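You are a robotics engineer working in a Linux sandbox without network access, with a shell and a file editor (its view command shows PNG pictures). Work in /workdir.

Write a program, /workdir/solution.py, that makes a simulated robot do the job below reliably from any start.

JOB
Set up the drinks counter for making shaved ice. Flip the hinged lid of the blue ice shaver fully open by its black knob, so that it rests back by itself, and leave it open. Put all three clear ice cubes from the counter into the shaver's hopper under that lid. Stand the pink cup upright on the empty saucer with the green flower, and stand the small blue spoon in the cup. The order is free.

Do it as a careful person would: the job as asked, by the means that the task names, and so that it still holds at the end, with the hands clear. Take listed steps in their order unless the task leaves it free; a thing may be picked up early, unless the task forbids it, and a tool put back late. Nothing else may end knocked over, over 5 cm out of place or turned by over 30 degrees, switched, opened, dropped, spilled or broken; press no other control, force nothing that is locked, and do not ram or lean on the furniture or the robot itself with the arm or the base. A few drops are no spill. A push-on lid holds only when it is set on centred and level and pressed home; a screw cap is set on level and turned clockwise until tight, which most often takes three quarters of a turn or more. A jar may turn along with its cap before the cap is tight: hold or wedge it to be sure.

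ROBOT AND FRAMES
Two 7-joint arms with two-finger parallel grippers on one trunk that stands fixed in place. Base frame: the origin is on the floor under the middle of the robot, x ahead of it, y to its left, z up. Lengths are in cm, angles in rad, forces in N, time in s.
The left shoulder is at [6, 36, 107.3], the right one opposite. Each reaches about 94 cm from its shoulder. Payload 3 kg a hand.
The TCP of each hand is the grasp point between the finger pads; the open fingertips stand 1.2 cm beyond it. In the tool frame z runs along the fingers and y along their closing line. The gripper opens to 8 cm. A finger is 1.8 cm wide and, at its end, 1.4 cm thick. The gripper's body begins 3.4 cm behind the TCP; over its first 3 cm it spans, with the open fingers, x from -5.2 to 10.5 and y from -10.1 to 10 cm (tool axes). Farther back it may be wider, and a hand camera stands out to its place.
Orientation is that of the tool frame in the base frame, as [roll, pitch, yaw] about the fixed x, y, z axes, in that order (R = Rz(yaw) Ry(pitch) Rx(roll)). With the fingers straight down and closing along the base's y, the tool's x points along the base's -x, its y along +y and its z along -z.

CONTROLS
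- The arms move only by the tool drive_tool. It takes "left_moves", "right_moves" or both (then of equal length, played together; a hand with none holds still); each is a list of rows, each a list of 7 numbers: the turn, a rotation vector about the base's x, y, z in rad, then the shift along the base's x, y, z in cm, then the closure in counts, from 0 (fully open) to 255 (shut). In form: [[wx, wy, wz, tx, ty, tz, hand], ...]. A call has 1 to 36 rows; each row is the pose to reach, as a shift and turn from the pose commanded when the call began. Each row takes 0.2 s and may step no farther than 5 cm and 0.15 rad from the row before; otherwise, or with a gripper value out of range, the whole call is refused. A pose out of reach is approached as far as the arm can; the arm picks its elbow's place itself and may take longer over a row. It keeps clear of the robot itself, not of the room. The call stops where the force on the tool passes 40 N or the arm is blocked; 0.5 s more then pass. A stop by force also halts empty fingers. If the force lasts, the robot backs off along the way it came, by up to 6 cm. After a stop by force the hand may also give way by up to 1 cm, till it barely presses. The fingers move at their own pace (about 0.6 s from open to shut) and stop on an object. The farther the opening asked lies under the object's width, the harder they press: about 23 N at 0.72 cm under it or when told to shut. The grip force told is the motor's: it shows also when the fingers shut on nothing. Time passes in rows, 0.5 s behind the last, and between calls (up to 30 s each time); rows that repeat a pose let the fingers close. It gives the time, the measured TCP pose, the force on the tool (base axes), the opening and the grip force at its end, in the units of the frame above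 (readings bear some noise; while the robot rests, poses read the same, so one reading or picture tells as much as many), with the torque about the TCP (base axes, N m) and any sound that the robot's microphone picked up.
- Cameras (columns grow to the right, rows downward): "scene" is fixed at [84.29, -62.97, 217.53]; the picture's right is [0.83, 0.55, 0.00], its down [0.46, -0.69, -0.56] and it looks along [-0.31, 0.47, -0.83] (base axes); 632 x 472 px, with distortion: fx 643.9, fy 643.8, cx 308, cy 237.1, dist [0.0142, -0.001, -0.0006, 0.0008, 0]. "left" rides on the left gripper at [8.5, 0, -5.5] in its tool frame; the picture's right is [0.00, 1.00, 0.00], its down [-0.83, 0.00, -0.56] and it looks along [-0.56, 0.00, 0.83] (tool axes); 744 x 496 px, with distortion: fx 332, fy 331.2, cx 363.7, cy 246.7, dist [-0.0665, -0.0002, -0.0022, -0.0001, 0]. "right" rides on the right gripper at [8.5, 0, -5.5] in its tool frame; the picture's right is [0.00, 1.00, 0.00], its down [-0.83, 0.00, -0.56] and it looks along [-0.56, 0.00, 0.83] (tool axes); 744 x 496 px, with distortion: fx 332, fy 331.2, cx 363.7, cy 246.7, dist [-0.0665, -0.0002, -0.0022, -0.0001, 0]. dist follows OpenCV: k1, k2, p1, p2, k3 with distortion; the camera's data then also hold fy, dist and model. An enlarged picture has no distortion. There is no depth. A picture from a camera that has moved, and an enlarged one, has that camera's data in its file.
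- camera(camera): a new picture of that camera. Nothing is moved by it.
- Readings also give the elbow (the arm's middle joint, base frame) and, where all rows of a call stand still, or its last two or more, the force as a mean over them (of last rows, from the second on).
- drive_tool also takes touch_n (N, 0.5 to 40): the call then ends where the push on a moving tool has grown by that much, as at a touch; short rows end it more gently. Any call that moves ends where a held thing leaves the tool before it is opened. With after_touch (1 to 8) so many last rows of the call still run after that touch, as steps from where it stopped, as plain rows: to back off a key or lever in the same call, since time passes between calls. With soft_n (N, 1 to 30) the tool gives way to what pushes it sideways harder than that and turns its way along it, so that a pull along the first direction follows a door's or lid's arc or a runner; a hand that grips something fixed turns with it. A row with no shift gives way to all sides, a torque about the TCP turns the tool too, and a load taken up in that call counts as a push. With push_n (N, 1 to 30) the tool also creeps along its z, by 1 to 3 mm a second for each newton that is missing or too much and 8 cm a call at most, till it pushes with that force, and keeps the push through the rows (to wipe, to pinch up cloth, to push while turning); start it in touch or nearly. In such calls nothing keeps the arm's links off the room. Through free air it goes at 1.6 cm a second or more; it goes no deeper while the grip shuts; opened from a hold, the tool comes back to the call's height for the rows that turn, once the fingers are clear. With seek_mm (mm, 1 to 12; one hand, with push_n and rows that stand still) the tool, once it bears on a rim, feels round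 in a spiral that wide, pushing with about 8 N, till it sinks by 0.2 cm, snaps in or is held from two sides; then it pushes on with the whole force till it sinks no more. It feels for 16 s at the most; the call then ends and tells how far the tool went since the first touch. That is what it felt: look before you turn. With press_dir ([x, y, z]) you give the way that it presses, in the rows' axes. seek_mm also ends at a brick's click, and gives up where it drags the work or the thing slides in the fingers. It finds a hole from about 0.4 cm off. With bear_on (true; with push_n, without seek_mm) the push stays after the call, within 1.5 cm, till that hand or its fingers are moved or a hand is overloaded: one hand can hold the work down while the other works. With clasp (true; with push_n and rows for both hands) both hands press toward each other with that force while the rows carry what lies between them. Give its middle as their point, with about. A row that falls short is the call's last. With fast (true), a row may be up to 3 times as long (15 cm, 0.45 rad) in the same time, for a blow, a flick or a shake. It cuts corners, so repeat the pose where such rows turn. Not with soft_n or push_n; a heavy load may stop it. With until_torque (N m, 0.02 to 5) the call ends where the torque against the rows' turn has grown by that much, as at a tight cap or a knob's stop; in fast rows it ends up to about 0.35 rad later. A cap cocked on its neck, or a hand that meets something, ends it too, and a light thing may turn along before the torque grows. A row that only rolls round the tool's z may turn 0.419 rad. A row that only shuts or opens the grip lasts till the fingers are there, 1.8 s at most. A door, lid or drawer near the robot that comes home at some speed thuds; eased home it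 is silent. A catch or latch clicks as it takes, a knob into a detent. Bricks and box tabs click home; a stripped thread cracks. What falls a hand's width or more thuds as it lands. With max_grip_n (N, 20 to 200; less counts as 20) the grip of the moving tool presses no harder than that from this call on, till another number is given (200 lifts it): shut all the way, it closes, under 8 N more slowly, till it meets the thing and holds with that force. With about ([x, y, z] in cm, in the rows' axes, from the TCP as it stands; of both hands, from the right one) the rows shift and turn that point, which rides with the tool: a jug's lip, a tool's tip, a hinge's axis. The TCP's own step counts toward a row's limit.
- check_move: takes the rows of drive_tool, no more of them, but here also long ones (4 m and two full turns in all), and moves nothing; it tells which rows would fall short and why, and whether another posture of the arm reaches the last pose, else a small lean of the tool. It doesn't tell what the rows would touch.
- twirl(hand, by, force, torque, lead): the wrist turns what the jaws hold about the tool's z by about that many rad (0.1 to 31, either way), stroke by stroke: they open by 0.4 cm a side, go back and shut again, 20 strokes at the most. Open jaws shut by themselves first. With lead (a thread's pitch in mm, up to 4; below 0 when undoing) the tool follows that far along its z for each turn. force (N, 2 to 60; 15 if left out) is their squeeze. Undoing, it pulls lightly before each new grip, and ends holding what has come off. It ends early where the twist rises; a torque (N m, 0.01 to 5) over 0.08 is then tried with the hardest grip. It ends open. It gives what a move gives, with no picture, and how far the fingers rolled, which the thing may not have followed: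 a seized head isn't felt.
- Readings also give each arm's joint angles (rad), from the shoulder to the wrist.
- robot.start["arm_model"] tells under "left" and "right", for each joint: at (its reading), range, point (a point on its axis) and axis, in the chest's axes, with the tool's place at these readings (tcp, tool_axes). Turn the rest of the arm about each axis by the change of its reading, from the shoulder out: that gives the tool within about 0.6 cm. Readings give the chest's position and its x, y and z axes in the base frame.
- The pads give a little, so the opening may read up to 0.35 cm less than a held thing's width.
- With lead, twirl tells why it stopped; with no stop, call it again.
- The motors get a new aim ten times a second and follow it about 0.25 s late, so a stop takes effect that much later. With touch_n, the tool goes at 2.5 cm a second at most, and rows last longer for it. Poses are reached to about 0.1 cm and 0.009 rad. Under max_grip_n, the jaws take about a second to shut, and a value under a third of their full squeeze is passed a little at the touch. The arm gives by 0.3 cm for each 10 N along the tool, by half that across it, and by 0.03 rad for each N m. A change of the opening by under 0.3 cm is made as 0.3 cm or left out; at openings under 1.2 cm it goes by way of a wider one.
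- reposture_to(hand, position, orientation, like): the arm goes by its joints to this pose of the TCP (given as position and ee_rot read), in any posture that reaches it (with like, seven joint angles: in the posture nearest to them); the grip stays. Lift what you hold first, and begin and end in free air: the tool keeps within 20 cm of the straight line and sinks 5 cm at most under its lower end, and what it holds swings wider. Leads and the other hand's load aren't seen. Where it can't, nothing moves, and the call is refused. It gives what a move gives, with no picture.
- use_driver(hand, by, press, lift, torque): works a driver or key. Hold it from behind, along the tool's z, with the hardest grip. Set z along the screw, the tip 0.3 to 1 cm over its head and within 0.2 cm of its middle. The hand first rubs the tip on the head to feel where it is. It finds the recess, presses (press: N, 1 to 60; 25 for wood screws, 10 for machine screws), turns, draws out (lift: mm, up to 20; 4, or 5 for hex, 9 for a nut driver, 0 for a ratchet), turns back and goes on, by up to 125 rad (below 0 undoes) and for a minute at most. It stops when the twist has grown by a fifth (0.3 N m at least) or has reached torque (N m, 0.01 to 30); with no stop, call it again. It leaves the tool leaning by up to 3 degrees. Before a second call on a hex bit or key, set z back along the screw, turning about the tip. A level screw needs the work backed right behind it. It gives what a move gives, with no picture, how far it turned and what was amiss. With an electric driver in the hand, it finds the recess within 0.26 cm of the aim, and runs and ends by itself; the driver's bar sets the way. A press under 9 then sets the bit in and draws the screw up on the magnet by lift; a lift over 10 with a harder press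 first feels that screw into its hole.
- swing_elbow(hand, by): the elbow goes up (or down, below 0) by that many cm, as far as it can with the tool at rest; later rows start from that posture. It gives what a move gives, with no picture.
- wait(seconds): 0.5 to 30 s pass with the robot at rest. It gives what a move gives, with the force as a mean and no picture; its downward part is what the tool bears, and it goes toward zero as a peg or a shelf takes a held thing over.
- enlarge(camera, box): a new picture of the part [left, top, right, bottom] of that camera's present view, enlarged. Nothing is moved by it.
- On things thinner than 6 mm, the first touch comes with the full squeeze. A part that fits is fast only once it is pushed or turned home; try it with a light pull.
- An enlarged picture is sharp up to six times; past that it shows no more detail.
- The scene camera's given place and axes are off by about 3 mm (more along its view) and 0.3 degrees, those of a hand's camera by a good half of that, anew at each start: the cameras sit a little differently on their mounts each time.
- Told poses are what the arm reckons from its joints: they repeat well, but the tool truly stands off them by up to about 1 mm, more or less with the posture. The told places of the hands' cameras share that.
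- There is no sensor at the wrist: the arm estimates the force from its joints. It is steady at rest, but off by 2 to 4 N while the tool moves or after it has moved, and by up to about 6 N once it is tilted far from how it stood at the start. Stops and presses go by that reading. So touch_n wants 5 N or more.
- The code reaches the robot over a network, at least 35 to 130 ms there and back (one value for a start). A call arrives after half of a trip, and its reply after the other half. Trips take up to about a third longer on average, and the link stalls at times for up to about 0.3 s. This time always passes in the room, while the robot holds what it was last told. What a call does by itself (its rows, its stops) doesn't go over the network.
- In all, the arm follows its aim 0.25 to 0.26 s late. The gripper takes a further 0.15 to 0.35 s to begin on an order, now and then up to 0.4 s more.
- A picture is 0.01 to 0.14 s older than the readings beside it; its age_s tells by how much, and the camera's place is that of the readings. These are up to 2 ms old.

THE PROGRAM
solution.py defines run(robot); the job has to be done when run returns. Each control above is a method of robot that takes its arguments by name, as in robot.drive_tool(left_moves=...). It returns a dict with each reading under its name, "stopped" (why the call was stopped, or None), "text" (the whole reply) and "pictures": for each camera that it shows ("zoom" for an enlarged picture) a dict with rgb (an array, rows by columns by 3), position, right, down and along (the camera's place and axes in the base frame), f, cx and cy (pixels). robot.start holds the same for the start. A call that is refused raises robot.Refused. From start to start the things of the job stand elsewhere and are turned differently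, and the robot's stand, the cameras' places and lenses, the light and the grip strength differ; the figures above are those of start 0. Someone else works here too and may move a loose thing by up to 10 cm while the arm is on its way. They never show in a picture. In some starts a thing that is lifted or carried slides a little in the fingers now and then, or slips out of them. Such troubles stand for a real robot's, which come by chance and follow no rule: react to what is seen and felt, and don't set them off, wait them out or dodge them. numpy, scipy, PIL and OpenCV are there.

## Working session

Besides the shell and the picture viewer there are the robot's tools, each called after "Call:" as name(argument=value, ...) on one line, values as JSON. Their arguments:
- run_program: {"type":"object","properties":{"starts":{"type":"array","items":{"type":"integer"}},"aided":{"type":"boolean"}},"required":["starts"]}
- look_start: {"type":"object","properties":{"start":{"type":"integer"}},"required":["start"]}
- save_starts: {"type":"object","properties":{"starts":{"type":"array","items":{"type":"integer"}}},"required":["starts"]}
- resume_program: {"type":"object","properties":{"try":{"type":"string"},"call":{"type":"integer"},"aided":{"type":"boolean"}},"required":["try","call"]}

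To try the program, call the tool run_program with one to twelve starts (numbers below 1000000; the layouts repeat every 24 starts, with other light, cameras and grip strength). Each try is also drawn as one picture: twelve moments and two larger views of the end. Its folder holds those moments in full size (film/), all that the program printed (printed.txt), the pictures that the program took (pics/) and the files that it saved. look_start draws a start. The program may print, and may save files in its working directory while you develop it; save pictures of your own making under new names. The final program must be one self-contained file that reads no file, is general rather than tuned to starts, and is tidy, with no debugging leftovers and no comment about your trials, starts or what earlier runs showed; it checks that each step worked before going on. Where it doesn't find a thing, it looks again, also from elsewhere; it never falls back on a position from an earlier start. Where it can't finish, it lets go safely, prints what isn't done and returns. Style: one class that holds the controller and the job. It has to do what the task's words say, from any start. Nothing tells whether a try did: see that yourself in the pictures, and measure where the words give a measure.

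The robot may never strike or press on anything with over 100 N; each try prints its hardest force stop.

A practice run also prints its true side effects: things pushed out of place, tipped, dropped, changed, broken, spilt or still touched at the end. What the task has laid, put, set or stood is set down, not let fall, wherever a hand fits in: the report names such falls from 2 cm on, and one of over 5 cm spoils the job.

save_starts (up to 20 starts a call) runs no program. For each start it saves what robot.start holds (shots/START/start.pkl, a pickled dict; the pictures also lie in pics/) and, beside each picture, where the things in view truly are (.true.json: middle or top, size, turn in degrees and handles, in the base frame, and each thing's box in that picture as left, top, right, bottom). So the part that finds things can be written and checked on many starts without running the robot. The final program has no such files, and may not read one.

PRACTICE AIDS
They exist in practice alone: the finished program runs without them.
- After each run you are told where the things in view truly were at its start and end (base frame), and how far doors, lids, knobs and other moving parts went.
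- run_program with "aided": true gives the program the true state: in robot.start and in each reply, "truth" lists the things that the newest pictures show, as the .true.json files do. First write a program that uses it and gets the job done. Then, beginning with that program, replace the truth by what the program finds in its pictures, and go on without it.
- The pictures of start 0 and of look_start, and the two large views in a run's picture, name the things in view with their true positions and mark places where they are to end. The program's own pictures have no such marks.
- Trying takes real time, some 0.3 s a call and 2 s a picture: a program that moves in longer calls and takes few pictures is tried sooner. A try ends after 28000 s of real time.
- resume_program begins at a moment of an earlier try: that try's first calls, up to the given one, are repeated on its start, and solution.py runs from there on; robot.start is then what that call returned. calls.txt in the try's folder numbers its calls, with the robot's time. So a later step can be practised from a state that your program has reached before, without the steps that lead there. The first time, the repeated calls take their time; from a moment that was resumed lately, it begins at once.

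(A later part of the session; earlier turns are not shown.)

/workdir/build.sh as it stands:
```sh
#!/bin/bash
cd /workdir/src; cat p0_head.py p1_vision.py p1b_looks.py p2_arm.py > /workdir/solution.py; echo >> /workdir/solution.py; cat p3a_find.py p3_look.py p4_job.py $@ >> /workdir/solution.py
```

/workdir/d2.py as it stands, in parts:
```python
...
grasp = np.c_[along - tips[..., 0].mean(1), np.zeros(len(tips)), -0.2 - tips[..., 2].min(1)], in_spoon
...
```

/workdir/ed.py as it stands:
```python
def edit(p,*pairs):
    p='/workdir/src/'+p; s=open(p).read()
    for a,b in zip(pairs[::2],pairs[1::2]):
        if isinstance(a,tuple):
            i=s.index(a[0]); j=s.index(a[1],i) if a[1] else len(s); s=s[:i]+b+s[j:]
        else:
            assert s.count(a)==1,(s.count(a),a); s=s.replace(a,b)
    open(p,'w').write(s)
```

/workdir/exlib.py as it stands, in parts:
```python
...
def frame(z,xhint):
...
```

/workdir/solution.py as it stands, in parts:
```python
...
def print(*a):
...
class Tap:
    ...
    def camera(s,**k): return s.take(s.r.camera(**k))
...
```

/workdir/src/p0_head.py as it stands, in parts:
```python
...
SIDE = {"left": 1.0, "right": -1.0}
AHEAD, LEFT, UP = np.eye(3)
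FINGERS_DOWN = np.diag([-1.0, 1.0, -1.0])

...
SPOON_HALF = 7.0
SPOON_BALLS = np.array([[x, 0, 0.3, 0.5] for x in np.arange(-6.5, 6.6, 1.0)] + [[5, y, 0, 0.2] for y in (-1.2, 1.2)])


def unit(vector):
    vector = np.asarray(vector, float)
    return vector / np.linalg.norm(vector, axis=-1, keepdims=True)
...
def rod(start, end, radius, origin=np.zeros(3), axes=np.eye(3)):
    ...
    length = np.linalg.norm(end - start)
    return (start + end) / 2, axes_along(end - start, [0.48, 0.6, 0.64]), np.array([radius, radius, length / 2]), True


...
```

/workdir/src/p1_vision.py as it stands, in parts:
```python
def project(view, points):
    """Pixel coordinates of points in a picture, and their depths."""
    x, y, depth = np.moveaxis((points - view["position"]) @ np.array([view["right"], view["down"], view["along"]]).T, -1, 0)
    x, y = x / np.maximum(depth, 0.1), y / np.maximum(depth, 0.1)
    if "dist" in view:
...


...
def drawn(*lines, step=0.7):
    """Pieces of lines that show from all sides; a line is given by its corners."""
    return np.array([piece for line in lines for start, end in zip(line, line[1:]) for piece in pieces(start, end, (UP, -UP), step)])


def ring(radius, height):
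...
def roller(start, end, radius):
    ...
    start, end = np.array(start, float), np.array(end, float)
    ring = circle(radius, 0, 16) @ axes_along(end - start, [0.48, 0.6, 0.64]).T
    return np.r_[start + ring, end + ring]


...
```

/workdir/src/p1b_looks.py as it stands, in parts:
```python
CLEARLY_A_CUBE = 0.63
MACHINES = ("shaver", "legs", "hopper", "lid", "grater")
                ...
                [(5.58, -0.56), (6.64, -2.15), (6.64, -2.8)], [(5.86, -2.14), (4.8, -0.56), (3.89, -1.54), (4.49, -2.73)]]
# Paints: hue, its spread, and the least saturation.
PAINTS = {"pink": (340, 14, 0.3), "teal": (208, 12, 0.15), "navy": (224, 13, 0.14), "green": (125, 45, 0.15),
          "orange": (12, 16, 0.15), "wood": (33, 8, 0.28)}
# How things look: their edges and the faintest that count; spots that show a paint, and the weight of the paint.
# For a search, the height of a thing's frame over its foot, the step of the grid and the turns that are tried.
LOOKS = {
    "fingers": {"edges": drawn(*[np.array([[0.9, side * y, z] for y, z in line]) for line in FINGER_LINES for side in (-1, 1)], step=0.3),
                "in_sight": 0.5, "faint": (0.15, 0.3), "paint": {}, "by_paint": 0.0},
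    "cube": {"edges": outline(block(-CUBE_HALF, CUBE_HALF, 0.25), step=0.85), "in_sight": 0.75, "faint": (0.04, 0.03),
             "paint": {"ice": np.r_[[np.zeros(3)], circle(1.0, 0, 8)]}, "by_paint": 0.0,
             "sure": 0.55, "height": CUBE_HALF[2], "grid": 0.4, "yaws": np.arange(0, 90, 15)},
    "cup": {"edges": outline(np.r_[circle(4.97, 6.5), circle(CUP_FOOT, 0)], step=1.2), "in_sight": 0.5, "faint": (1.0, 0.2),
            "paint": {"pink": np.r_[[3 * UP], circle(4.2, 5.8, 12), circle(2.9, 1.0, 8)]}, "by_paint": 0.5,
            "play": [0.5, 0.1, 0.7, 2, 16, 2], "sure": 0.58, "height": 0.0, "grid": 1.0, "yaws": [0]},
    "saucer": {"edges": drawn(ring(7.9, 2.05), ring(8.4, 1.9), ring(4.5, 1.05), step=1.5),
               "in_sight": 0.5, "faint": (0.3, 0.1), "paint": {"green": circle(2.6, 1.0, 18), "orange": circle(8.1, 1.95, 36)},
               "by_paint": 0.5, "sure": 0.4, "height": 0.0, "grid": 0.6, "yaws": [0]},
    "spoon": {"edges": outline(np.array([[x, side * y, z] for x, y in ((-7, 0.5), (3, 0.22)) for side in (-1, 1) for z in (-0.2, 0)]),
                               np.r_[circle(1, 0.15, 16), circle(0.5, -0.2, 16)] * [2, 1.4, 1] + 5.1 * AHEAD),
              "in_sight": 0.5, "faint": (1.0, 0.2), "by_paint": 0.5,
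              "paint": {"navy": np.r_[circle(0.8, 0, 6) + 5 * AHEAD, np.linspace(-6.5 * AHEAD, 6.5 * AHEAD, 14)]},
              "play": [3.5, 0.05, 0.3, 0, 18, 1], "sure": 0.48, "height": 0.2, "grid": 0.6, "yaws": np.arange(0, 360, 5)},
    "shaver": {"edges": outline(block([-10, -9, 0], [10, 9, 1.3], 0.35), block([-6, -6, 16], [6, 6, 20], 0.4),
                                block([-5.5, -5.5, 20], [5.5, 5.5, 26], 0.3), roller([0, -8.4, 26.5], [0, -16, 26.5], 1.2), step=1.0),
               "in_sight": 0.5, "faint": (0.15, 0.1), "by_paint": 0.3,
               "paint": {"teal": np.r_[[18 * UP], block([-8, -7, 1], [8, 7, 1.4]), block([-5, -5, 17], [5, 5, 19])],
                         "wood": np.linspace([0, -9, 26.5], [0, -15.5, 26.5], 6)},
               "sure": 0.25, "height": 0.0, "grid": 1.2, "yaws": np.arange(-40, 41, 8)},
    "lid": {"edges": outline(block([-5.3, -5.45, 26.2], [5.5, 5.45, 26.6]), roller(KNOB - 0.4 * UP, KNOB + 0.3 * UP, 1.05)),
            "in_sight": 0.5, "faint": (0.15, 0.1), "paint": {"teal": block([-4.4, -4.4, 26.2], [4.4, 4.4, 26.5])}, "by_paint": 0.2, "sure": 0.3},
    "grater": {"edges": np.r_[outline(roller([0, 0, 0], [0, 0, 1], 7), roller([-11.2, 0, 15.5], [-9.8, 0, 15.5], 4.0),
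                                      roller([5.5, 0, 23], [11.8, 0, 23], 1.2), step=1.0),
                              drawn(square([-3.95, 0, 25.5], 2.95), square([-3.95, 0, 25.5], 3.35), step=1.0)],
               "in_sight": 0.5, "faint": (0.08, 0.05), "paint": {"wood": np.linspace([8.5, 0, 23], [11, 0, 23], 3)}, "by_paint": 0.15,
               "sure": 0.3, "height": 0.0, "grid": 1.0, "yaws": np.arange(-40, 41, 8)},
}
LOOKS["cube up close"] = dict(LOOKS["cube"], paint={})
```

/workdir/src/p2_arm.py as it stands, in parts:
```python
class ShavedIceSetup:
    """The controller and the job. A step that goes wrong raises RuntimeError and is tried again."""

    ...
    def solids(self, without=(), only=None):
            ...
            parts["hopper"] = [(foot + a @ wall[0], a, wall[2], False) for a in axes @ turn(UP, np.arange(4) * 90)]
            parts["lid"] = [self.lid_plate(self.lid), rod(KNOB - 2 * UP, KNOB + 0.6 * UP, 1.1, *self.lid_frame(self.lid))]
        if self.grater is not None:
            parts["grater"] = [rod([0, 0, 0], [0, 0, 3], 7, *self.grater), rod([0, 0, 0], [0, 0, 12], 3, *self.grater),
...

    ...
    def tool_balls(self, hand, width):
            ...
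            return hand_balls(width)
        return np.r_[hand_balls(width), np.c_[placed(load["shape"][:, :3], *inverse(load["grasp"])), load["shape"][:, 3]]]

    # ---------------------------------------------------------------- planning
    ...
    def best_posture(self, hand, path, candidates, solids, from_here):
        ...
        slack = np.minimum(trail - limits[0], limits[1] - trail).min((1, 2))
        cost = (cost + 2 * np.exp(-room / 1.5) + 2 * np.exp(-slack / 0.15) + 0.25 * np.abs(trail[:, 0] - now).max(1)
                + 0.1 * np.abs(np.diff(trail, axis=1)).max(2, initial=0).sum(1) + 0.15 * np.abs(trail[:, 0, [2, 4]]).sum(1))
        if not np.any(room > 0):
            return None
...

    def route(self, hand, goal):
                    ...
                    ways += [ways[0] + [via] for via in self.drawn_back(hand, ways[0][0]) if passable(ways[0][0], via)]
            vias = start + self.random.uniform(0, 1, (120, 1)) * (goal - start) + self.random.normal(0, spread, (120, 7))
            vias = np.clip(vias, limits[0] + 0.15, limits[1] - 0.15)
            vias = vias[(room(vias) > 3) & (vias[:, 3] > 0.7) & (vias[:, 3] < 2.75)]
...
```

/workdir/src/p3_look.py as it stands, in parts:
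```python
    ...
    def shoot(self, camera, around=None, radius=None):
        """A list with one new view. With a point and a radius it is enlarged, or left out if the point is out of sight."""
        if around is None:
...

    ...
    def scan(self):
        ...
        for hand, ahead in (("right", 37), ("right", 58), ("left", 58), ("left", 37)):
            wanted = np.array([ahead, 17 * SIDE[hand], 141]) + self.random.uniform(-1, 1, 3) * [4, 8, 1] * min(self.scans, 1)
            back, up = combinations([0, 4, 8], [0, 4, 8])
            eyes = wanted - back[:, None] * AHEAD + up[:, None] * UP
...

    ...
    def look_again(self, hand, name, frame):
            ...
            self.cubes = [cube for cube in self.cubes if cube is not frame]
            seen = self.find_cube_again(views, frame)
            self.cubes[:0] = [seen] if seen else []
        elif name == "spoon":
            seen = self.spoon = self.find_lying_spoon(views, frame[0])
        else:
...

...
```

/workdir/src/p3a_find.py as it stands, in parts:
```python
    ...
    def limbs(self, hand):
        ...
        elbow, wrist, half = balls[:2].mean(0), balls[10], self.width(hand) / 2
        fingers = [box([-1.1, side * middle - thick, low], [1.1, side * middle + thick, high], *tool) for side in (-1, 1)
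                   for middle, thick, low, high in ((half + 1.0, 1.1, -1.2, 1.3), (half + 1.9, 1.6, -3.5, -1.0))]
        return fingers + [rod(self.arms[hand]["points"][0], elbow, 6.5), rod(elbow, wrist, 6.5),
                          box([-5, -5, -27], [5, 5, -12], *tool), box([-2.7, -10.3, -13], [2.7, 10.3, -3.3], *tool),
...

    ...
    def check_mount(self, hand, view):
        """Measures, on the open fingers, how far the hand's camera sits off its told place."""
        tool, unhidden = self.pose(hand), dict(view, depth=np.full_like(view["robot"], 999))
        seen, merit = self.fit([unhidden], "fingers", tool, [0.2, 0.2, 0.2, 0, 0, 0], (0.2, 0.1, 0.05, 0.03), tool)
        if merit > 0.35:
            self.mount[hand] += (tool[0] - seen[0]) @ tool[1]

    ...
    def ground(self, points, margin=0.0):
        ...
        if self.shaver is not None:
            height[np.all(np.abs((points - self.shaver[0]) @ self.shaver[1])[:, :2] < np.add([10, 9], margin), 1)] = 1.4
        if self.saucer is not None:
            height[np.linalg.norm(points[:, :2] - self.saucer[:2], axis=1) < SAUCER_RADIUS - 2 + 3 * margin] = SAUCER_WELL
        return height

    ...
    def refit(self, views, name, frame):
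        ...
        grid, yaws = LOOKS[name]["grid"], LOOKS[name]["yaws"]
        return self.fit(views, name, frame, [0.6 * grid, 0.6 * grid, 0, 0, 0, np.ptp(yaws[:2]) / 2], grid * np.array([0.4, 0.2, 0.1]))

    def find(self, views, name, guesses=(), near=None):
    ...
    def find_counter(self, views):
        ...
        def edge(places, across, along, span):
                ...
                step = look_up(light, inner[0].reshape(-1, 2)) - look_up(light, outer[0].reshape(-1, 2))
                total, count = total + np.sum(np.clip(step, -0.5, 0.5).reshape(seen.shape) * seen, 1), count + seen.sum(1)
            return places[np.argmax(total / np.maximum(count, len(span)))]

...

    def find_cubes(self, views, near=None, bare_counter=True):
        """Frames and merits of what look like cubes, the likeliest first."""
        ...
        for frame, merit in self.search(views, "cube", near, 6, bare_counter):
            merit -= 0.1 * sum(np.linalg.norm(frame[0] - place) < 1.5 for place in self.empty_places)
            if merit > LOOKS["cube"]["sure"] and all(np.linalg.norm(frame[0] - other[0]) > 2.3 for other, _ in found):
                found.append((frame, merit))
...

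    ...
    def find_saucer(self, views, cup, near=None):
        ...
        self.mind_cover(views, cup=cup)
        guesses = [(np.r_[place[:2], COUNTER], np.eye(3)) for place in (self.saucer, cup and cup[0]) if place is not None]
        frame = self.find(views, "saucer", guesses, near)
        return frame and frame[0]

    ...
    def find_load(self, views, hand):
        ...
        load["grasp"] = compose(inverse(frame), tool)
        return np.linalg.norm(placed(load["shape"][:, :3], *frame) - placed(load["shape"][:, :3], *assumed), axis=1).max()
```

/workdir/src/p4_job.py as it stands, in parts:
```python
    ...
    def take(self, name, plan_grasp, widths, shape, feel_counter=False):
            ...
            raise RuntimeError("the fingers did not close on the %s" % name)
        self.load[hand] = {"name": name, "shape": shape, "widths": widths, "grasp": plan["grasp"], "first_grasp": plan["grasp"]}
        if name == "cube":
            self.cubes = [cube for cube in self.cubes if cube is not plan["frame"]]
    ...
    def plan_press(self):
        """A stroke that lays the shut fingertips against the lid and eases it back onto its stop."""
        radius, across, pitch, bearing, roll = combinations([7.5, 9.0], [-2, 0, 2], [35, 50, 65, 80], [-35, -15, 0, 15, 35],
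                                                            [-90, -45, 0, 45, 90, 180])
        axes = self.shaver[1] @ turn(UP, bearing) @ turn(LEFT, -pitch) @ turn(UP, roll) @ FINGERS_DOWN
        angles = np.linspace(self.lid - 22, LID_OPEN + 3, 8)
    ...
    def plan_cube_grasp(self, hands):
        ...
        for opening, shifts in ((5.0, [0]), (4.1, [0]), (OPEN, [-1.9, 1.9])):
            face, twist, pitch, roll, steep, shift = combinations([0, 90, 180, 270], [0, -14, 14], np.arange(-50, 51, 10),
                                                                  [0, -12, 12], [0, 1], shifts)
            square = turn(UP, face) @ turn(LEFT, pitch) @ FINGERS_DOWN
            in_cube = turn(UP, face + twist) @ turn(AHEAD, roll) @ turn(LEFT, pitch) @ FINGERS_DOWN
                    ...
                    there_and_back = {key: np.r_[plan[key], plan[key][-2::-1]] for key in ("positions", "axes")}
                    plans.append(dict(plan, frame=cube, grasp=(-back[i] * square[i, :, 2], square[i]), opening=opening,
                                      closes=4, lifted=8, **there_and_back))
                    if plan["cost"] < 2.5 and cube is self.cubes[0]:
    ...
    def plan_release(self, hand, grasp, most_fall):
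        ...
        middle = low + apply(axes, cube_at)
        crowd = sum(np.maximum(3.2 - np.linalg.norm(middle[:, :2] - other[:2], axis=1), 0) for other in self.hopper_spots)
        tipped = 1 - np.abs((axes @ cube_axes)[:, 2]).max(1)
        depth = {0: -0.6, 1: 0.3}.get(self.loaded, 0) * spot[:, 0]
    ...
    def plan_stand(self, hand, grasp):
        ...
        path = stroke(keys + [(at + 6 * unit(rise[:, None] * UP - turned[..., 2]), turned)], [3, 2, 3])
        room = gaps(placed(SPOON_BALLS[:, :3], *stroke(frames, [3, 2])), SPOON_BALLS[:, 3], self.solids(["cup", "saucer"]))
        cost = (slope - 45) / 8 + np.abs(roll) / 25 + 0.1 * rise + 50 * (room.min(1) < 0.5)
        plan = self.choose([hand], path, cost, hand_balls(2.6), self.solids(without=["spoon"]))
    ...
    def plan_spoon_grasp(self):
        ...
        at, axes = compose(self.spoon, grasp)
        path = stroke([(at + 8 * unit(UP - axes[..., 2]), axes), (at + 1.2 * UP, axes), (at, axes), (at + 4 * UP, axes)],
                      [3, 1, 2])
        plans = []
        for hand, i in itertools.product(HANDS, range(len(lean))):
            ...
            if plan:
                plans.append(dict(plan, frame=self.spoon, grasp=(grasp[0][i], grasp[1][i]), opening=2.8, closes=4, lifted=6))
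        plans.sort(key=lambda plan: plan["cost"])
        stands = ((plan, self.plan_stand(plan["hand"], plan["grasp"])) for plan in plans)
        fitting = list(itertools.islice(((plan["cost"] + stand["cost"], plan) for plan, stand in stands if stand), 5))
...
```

```bash
cd /workdir && python3 - <<'E'
from ed import edit
edit('p3_look.py','''            seen = self.find_cube_again(views, frame)
''','''            seen = self.find_cube_again(views, frame)
            if seen is None and self.times_missed(frame[0]) == 1:
                seen = frame  # Glare can hide ice from close by, so the fingers feel for a cube that shows again from above.
''')
edit('p3a_find.py','''            merit -= 0.1 * sum(np.linalg.norm(frame[0] - place) < 1.5 for place in self.empty_places)
''','''            merit -= 0.1 * self.times_missed(frame[0])
''','''    def find_cubes(self''','''    def times_missed(self, place):
        """How often a hand has come to this place and found nothing."""
        return sum(np.linalg.norm(place - other) < 1.5 for other in self.empty_places)

    def find_cubes(self''')
E
./build.sh; awk 'length>120{n++} END{print n, NR}' solution.py; awk 'length>120{print FILENAME":"FNR": "length}' src/p*.py | tr '\n' ' '; which black yapf autopep8 ruff flake8 pylint; python3 -c "import pycodestyle" 
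```

```text
32 1653
src/p1_vision.py:3: 124 src/p1_vision.py:88: 133 src/p1b_looks.py:5: 122 src/p1b_looks.py:12: 138 src/p1b_looks.py:17: 124 src/p1b_looks.py:21: 127 src/p1b_looks.py:23: 134 src/p1b_looks.py:27: 122 src/p1b_looks.py:29: 134 src/p1b_looks.py:34: 124 src/p1b_looks.py:35: 145 src/p1b_looks.py:39: 134 src/p2_arm.py:131: 122 src/p2_arm.py:161: 122 src/p2_arm.py:216: 124 src/p2_arm.py:258: 121 src/p3_look.py:4: 123 src/p3_look.py:39: 125 src/p3_look.py:107: 125 src/p3a_find.py:7: 121 src/p3a_find.py:63: 122 src/p3a_find.py:97: 134 src/p3a_find.py:116: 122 src/p3a_find.py:176: 122 src/p3a_find.py:216: 122 src/p4_job.py:33: 128 src/p4_job.py:198: 124 src/p4_job.py:275: 122 src/p4_job.py:319: 122 src/p4_job.py:398: 123 src/p4_job.py:410: 121 src/p4_job.py:418: 125 which: no black in (/usr/local/sbin:/usr/local/bin:/usr/sbin:/usr/bin:/sbin:/bin)
which: no yapf in (/usr/local/sbin:/usr/local/bin:/usr/sbin:/usr/bin:/sbin:/bin)
which: no autopep8 in (/usr/local/sbin:/usr/local/bin:/usr/sbin:/usr/bin:/sbin:/bin)
which: no ruff in (/usr/local/sbin:/usr/local/bin:/usr/sbin:/usr/bin:/sbin:/bin)
which: no flake8 in (/usr/local/sbin:/usr/local/bin:/usr/sbin:/usr/bin:/sbin:/bin)
which: no pylint in (/usr/local/sbin:/usr/local/bin:/usr/sbin:/usr/bin:/sbin:/bin)
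Traceback (most recent call last):
  File "<string>", line 1, in <module>
    import pycodestyle
ModuleNotFoundError: No module named 'pycodestyle'
```

```bash
cd /workdir && cp -r src src_bak12 && python3 - <<'E'
from ed import edit
edit('p1b_looks.py',('CLEARLY_A_CUBE = 0.63','class ShavedIceSetup'),'''
# Paints: hue, its spread, and the least saturation.
PAINTS = {"pink": (340, 14, 0.3), "teal": (208, 12, 0.15), "navy": (224, 13, 0.14), "green": (125, 45, 0.15),
          "orange": (12, 16, 0.15), "wood": (33, 8, 0.28)}
# Edges (y, z) of a fully open finger on the side that faces the hand's camera.
FINGER_LINES = [[(4.05, 0.96), (5.43, 0.97), (5.43, -0.48)], [(4.94, 0.95), (4.95, -0.53), (3.95, -0.52)],
                [(5.58, -0.56), (6.64, -2.15), (6.64, -2.8)],
                [(5.86, -2.14), (4.8, -0.56), (3.89, -1.54), (4.49, -2.73)]]
# How things look, each in its own frame.
#   edges, faint, in_sight: the outline, the faintest edges that count, the share that has to be in sight.
#   paint, by_paint: spots that show a paint, and the weight of the paint beside the edges.
#   sure: the merit from which the thing counts as seen.
#   height, grid, yaws: for a search, the frame's height over the ground, the grid's step, the turns to try.
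#   play: how far the thing may shift and turn while the fingers hold it.
LOOKS = {
    "fingers": {
        "edges": drawn(*[np.array([[0.9, side * y, z] for y, z in line]) for line in FINGER_LINES for side in (-1, 1)],
                       step=0.3),
        "faint": (0.15, 0.3), "in_sight": 0.5, "paint": {}, "by_paint": 0.0, "sure": 0.35},
    "cube": {
        "edges": outline(block(-CUBE_HALF, CUBE_HALF, 0.25), step=0.85),
        "paint": {"ice": np.r_[[np.zeros(3)], circle(1.0, 0, 8)]},
        "faint": (0.04, 0.03), "in_sight": 0.75, "by_paint": 0.0, "sure": 0.55,
        "height": CUBE_HALF[2], "grid": 0.4, "yaws": np.arange(0, 90, 15)},
    "cup": {
        "edges": outline(np.r_[circle(4.97, 6.5), circle(CUP_FOOT, 0)], step=1.2),
        "paint": {"pink": np.r_[[3 * UP], circle(4.2, 5.8, 12), circle(2.9, 1.0, 8)]},
        "faint": (1.0, 0.2), "in_sight": 0.5, "by_paint": 0.5, "sure": 0.58,
        "height": 0.0, "grid": 1.0, "yaws": [0], "play": [0.5, 0.1, 0.7, 2, 16, 2]},
    "saucer": {
        "edges": drawn(ring(7.9, 2.05), ring(8.4, 1.9), ring(4.5, 1.05), step=1.5),
        "paint": {"green": circle(2.6, 1.0, 18), "orange": circle(8.1, 1.95, 36)},
        "faint": (0.3, 0.1), "in_sight": 0.5, "by_paint": 0.5, "sure": 0.4,
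        "height": 0.0, "grid": 0.6, "yaws": [0]},
    "spoon": {
        "edges": outline(np.array([[x, side * y, z] for x, y in ((-7, 0.5), (3, 0.22))
                                   for side in (-1, 1) for z in (-0.2, 0)]),
                         np.r_[circle(1, 0.15, 16), circle(0.5, -0.2, 16)] * [2, 1.4, 1] + 5.1 * AHEAD),
        "paint": {"navy": np.r_[circle(0.8, 0, 6) + 5 * AHEAD, np.linspace(-6.5 * AHEAD, 6.5 * AHEAD, 14)]},
        "faint": (1.0, 0.2), "in_sight": 0.5, "by_paint": 0.5, "sure": 0.48,
        "height": 0.2, "grid": 0.6, "yaws": np.arange(0, 360, 5), "play": [3.5, 0.05, 0.3, 0, 18, 1]},
    "shaver": {
        "edges": outline(block([-10, -9, 0], [10, 9, 1.3], 0.35), block([-6, -6, 16], [6, 6, 20], 0.4),
                         block([-5.5, -5.5, 20], [5.5, 5.5, 26], 0.3), roller([0, -8.4, 26.5], [0, -16, 26.5], 1.2),
                         step=1.0),
        "paint": {"teal": np.r_[[18 * UP], block([-8, -7, 1], [8, 7, 1.4]), block([-5, -5, 17], [5, 5, 19])],
                  "wood": np.linspace([0, -9, 26.5], [0, -15.5, 26.5], 6)},
        "faint": (0.15, 0.1), "in_sight": 0.5, "by_paint": 0.3, "sure": 0.25,
        "height": 0.0, "grid": 1.2, "yaws": np.arange(-40, 41, 8)},
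    "lid": {
        "edges": outline(block([-5.3, -5.45, 26.2], [5.5, 5.45, 26.6]), roller(KNOB - 0.4 * UP, KNOB + 0.3 * UP, 1.05)),
        "paint": {"teal": block([-4.4, -4.4, 26.2], [4.4, 4.4, 26.5])},
        "faint": (0.15, 0.1), "in_sight": 0.5, "by_paint": 0.2, "sure": 0.3},
    "grater": {
        "edges": np.r_[outline(roller([0, 0, 0], [0, 0, 1], 7), roller([-11.2, 0, 15.5], [-9.8, 0, 15.5], 4.0),
                               roller([5.5, 0, 23], [11.8, 0, 23], 1.2), step=1.0),
                       drawn(square([-3.95, 0, 25.5], 2.95), square([-3.95, 0, 25.5], 3.35), step=1.0)],
        "paint": {"wood": np.linspace([8.5, 0, 23], [11, 0, 23], 3)},
        "faint": (0.08, 0.05), "in_sight": 0.5, "by_paint": 0.15, "sure": 0.3,
        "height": 0.0, "grid": 1.0, "yaws": np.arange(-40, 41, 8)},
}
LOOKS["cube up close"] = dict(LOOKS["cube"], paint={})
CLEARLY_A_CUBE = 0.63
MACHINES = ("shaver", "legs", "hopper", "lid", "grater")


''')
edit('p0_head.py','''SPOON_BALLS = np.array([[x, 0, 0.3, 0.5] for x in np.arange(-6.5, 6.6, 1.0)] + [[5, y, 0, 0.2] for y in (-1.2, 1.2)])
''','''SPOON_BALLS = np.array([[x, 0, 0.3, 0.5] for x in np.arange(-6.5, 6.6, 1.0)] + [[5, y, 0, 0.2] for y in (-1.2, 1.2)])


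# -------------------------------------------------------------------- geometry
''')
edit('p1_vision.py','''def project(view, points):
    """Pixel coordinates of points in a picture, and their depths."""
    x, y, depth = np.moveaxis((points - view["position"]) @ np.array([view["right"], view["down"], view["along"]]).T, -1, 0)
''','''# -------------------------------------------------------------------- pictures

def project(view, points):
    """Pixel coordinates of points in a picture, and their depths."""
    axes = np.array([view["right"], view["down"], view["along"]])
    x, y, depth = np.moveaxis((points - view["position"]) @ axes.T, -1, 0)
''','''    return np.array([piece for line in lines for start, end in zip(line, line[1:]) for piece in pieces(start, end, (UP, -UP), step)])
''','''    return np.array([piece for line in lines for start, end in zip(line, line[1:])
                     for piece in pieces(start, end, (UP, -UP), step)])
''','''    ring = circle(radius, 0, 16) @ axes_along(end - start, [0.48, 0.6, 0.64]).T
    return np.r_[start + ring, end + ring]
''','''    around = circle(radius, 0, 16) @ axes_along(end - start, ASKEW).T
    return np.r_[start + around, end + around]
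''')
edit('p0_head.py','''axes_along(end - start, [0.48, 0.6, 0.64])''','axes_along(end - start, ASKEW)','''FINGERS_DOWN = np.diag''','''ASKEW = np.array([0.48, 0.6, 0.64])
FINGERS_DOWN = np.diag''')
edit('p2_arm.py','''            parts["lid"] = [self.lid_plate(self.lid), rod(KNOB - 2 * UP, KNOB + 0.6 * UP, 1.1, *self.lid_frame(self.lid))]
''','''            knob = rod(KNOB - 2 * UP, KNOB + 0.6 * UP, 1.1, *self.lid_frame(self.lid))
            parts["lid"] = [self.lid_plate(self.lid), knob]
''','''        return np.r_[hand_balls(width), np.c_[placed(load["shape"][:, :3], *inverse(load["grasp"])), load["shape"][:, 3]]]
''','''        centres = placed(load["shape"][:, :3], *inverse(load["grasp"]))
        return np.r_[hand_balls(width), np.c_[centres, load["shape"][:, 3]]]
''','''        cost = (cost + 2 * np.exp(-room / 1.5) + 2 * np.exp(-slack / 0.15) + 0.25 * np.abs(trail[:, 0] - now).max(1)
                + 0.1 * np.abs(np.diff(trail, axis=1)).max(2, initial=0).sum(1) + 0.15 * np.abs(trail[:, 0, [2, 4]]).sum(1))
''','''        effort = 0.25 * np.abs(trail[:, 0] - now).max(1) + 0.1 * np.abs(np.diff(trail, axis=1)).max(2, initial=0).sum(1)
        twisted = 0.15 * np.abs(trail[:, 0, [2, 4]]).sum(1)
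        cost = cost + 2 * np.exp(-room / 1.5) + 2 * np.exp(-slack / 0.15) + effort + twisted
''','''            vias = start + self.random.uniform(0, 1, (120, 1)) * (goal - start) + self.random.normal(0, spread, (120, 7))
''','''            vias = self.random.normal(start + self.random.uniform(0, 1, (120, 1)) * (goal - start), spread)
''')
edit('p3_look.py','''"""A list with one new view. With a point and a radius it is enlarged, or left out if the point is out of sight."""''',
'''"""A list with one new view. Given a point and a radius, it is enlarged, or left out if that is out of sight."""''',
'''            wanted = np.array([ahead, 17 * SIDE[hand], 141]) + self.random.uniform(-1, 1, 3) * [4, 8, 1] * min(self.scans, 1)
''','''            aside = self.random.uniform(-1, 1, 3) * [4, 8, 1] * min(self.scans, 1)
            wanted = np.array([ahead, 17 * SIDE[hand], 141]) + aside
''','''            if seen is None and self.times_missed(frame[0]) == 1:
                seen = frame  # Glare can hide ice from close by, so the fingers feel for a cube that shows again from above.
''','''            # Glare can hide ice from close by, so the fingers feel for a cube that has shown again from above.
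            if seen is None and self.times_missed(frame[0]) == 1:
                seen = frame
''')
edit('p3a_find.py','''        fingers = [box([-1.1, side * middle - thick, low], [1.1, side * middle + thick, high], *tool) for side in (-1, 1)
                   for middle, thick, low, high in ((half + 1.0, 1.1, -1.2, 1.3), (half + 1.9, 1.6, -3.5, -1.0))]
''','''        finger = (half + 1.0, 1.1, -1.2, 1.3), (half + 1.9, 1.6, -3.5, -1.0)
        fingers = [box([-1.1, side * middle - thick, low], [1.1, side * middle + thick, high], *tool)
                   for side in (-1, 1) for middle, thick, low, high in finger]
''','''        tool, unhidden = self.pose(hand), dict(view, depth=np.full_like(view["robot"], 999))
        seen, merit = self.fit([unhidden], "fingers", tool, [0.2, 0.2, 0.2, 0, 0, 0], (0.2, 0.1, 0.05, 0.03), tool)
        if merit > 0.35:
''','''        tool, uncovered = self.pose(hand), dict(view, depth=np.full_like(view["robot"], 999))
        seen, merit = self.fit([uncovered], "fingers", tool, [0.2, 0.2, 0.2, 0, 0, 0], (0.2, 0.1, 0.05, 0.03), tool)
        if merit > LOOKS["fingers"]["sure"]:
''','''            height[np.all(np.abs((points - self.shaver[0]) @ self.shaver[1])[:, :2] < np.add([10, 9], margin), 1)] = 1.4
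        if self.saucer is not None:
            height[np.linalg.norm(points[:, :2] - self.saucer[:2], axis=1) < SAUCER_RADIUS - 2 + 3 * margin] = SAUCER_WELL
''','''            off = np.abs((points - self.shaver[0]) @ self.shaver[1])[:, :2]
            height[np.all(off < np.add([10, 9], margin), 1)] = 1.4
        if self.saucer is not None:
            off = np.linalg.norm(points[:, :2] - self.saucer[:2], axis=1)
            height[off < SAUCER_RADIUS - 2 + 3 * margin] = SAUCER_WELL
''','''        return self.fit(views, name, frame, [0.6 * grid, 0.6 * grid, 0, 0, 0, np.ptp(yaws[:2]) / 2], grid * np.array([0.4, 0.2, 0.1]))
''','''        spread = [0.6 * grid, 0.6 * grid, 0, 0, 0, np.ptp(yaws[:2]) / 2]
        return self.fit(views, name, frame, spread, grid * np.array([0.4, 0.2, 0.1]))
''','''                total, count = total + np.sum(np.clip(step, -0.5, 0.5).reshape(seen.shape) * seen, 1), count + seen.sum(1)
''','''                total += np.sum(np.clip(step, -0.5, 0.5).reshape(seen.shape) * seen, 1)
                count += seen.sum(1)
''','''        guesses = [(np.r_[place[:2], COUNTER], np.eye(3)) for place in (self.saucer, cup and cup[0]) if place is not None]
''','''        places = self.saucer, cup and cup[0]
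        guesses = [(np.r_[place[:2], COUNTER], np.eye(3)) for place in places if place is not None]
''','''        return np.linalg.norm(placed(load["shape"][:, :3], *frame) - placed(load["shape"][:, :3], *assumed), axis=1).max()
''','''        points = load["shape"][:, :3]
        return np.linalg.norm(placed(points, *frame) - placed(points, *assumed), axis=1).max()
''')
edit('p4_job.py','''        self.load[hand] = {"name": name, "shape": shape, "widths": widths, "grasp": plan["grasp"], "first_grasp": plan["grasp"]}
''','''        self.load[hand] = dict(name=name, shape=shape, widths=widths, grasp=plan["grasp"], first_grasp=plan["grasp"])
''','''        radius, across, pitch, bearing, roll = combinations([7.5, 9.0], [-2, 0, 2], [35, 50, 65, 80], [-35, -15, 0, 15, 35],
                                                            [-90, -45, 0, 45, 90, 180])
''','''        radius, across, pitch, bearing, roll = combinations(
            [7.5, 9.0], [-2, 0, 2], [35, 50, 65, 80], [-35, -15, 0, 15, 35], [-90, -45, 0, 45, 90, 180])
''','''            face, twist, pitch, roll, steep, shift = combinations([0, 90, 180, 270], [0, -14, 14], np.arange(-50, 51, 10),
                                                                  [0, -12, 12], [0, 1], shifts)
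            square = turn(''','''            face, twist, pitch, roll, steep, shift = combinations(
                [0, 90, 180, 270], [0, -14, 14], np.arange(-50, 51, 10), [0, -12, 12], [0, 1], shifts)
            flush = turn(''','''                    plans.append(dict(plan, frame=cube, grasp=(-back[i] * square[i, :, 2], square[i]), opening=opening,
''','''                    plans.append(dict(plan, frame=cube, grasp=(-back[i] * flush[i, :, 2], flush[i]), opening=opening,
''','''        crowd = sum(np.maximum(3.2 - np.linalg.norm(middle[:, :2] - other[:2], axis=1), 0) for other in self.hopper_spots)
''','''        crowd = sum(np.maximum(3.2 - np.linalg.norm((middle - other)[:, :2], axis=1), 0) for other in self.hopper_spots)
''','''        room = gaps(placed(SPOON_BALLS[:, :3], *stroke(frames, [3, 2])), SPOON_BALLS[:, 3], self.solids(["cup", "saucer"]))
''','''        swept = placed(SPOON_BALLS[:, :3], *stroke(frames, [3, 2]))
        room = gaps(swept, SPOON_BALLS[:, 3], self.solids(without=["cup", "saucer"]))
''','''        path = stroke([(at + 8 * unit(UP - axes[..., 2]), axes), (at + 1.2 * UP, axes), (at, axes), (at + 4 * UP, axes)],
                      [3, 1, 2])
''','''        offsets = 8 * unit(UP - axes[..., 2]), 1.2 * UP, 0 * UP, 4 * UP
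        path = stroke([(at + offset, axes) for offset in offsets], [3, 1, 2])
''','''                plans.append(dict(plan, frame=self.spoon, grasp=(grasp[0][i], grasp[1][i]), opening=2.8, closes=4, lifted=6))
''','''                plans.append(dict(plan, frame=self.spoon, grasp=(grasp[0][i], grasp[1][i]), opening=2.8,
                                  closes=4, lifted=6))
''')
E
tail -c 50 src/p1_vision.py | od -c | tail -3; for f in src/p*.py; do echo $f $(tail -n 3 $f | awk '{printf "%d ", length}'); done
./build.sh; awk 'length>120{print FILENAME":"FNR": "length}' src/p*.py
cat > lint.py <<'E'
import ast,re,sys
s=open('solution.py').read(); t=ast.parse(s)
names=[n.name for n in ast.walk(t) if isinstance(n,ast.FunctionDef)]+[x.id for n in t.body if isinstance(n,ast.Assign) for tg in n.targets for x in ast.walk(tg) if isinstance(x,ast.Name)]
print('unused',[n for n in names if len(re.findall(r'\b'+n+r'\b',s))<2])
for f in ast.walk(t):
    if isinstance(f,ast.FunctionDef):
        st={x.id for x in ast.walk(f) if isinstance(x,ast.Name) and isinstance(x.ctx,ast.Store)}|{a.arg for a in f.args.args}; ld={x.id for x in ast.walk(f) if isinstance(x,ast.Name) and isinstance(x.ctx,ast.Load)}
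        if st-ld-{'_','self'}: print('unused local',f.name,st-ld)
        import builtins
        glob=set(names)|{a.asname or a.name for n in t.body if isinstance(n,(ast.Import,ast.ImportFrom)) for a in n.names}|set(dir(builtins))|{'ShavedIceSetup'}
        sh=st&{n.name for n in t.body if isinstance(n,ast.FunctionDef)}
        if sh: print('shadows',f.name,sh)
print('no doc',[f.name for f in ast.walk(t) if isinstance(f,ast.FunctionDef) and not ast.get_docstring(f) and f.end_lineno-f.lineno>5])
print([ (m.start(),s.count('\n',0,m.start())) for m in re.finditer(r'\n\n\n\n|\n\n\n +\S|\S\n(def|class) |\S\n    def ',s)])
E
python3 lint.py
```

```text
0000040   i   n   t   s   .   v   a   l   u   e   s   (   )   )   )  \n
0000060  \n  \n
0000062
src/p0_head.py 54 0 0
src/p1_vision.py 91 0 0
src/p1b_looks.py 54 0 0
src/p2_arm.py 103 56 0
src/p3_look.py 68 34 0
src/p3a_find.py 53 122 0
src/p4_job.py 0 15 31
src/p1_vision.py:3: 124
src/p1_vision.py:88: 133
src/p1b_looks.py:5: 122
src/p1b_looks.py:12: 138
src/p1b_looks.py:17: 124
src/p1b_looks.py:21: 127
src/p1b_looks.py:23: 134
src/p1b_looks.py:27: 122
src/p1b_looks.py:29: 134
src/p1b_looks.py:34: 124
src/p1b_looks.py:35: 145
src/p1b_looks.py:39: 134
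src/p2_arm.py:131: 122
src/p2_arm.py:161: 122
src/p2_arm.py:216: 124
src/p2_arm.py:258: 121
src/p3_look.py:4: 123
src/p3_look.py:39: 125
src/p3_look.py:107: 125
src/p3a_find.py:7: 121
src/p3a_find.py:63: 122
src/p3a_find.py:97: 134
src/p3a_find.py:116: 122
src/p3a_find.py:176: 122
src/p3a_find.py:216: 122
src/p4_job.py:33: 128
src/p4_job.py:198: 124
src/p4_job.py:275: 122
src/p4_job.py:319: 122
src/p4_job.py:398: 123
src/p4_job.py:410: 121
src/p4_job.py:418: 125
unused ['__init__']
shadows project {'square'}
shadows roller {'ring'}
shadows check_mount {'unhidden'}
shadows plan_cube_grasp {'square'}
no doc ['__init__', 'refit_shaver', 'find_lid', 'open_lid', 'swing_lid', 'set_cup', 'stand_spoon', 'run', 'passable', 'edge']
[(27433, 508), (43359, 774)]Traceback (most recent call last):
  File "<stdin>", line 2, in <module>
  File "/workdir/ed.py", line 5, in edit
    i=s.index(a[0]); j=s.index(a[1],i) if a[1] else len(s); s=s[:i]+b+s[j:]
                       ~~~~~~~^^^^^^^^
ValueError: substring not found
```

```bash
cd /tmp/bash_jobs.$UID/ && ls -t | head -3; for d in $(ls -t | head -2); do ls $d; done; grep -l "How things look, each" -r . 2>/dev/null | head
```

```text
1f16948e38ae
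pid
stderr
stdout
waiter
```

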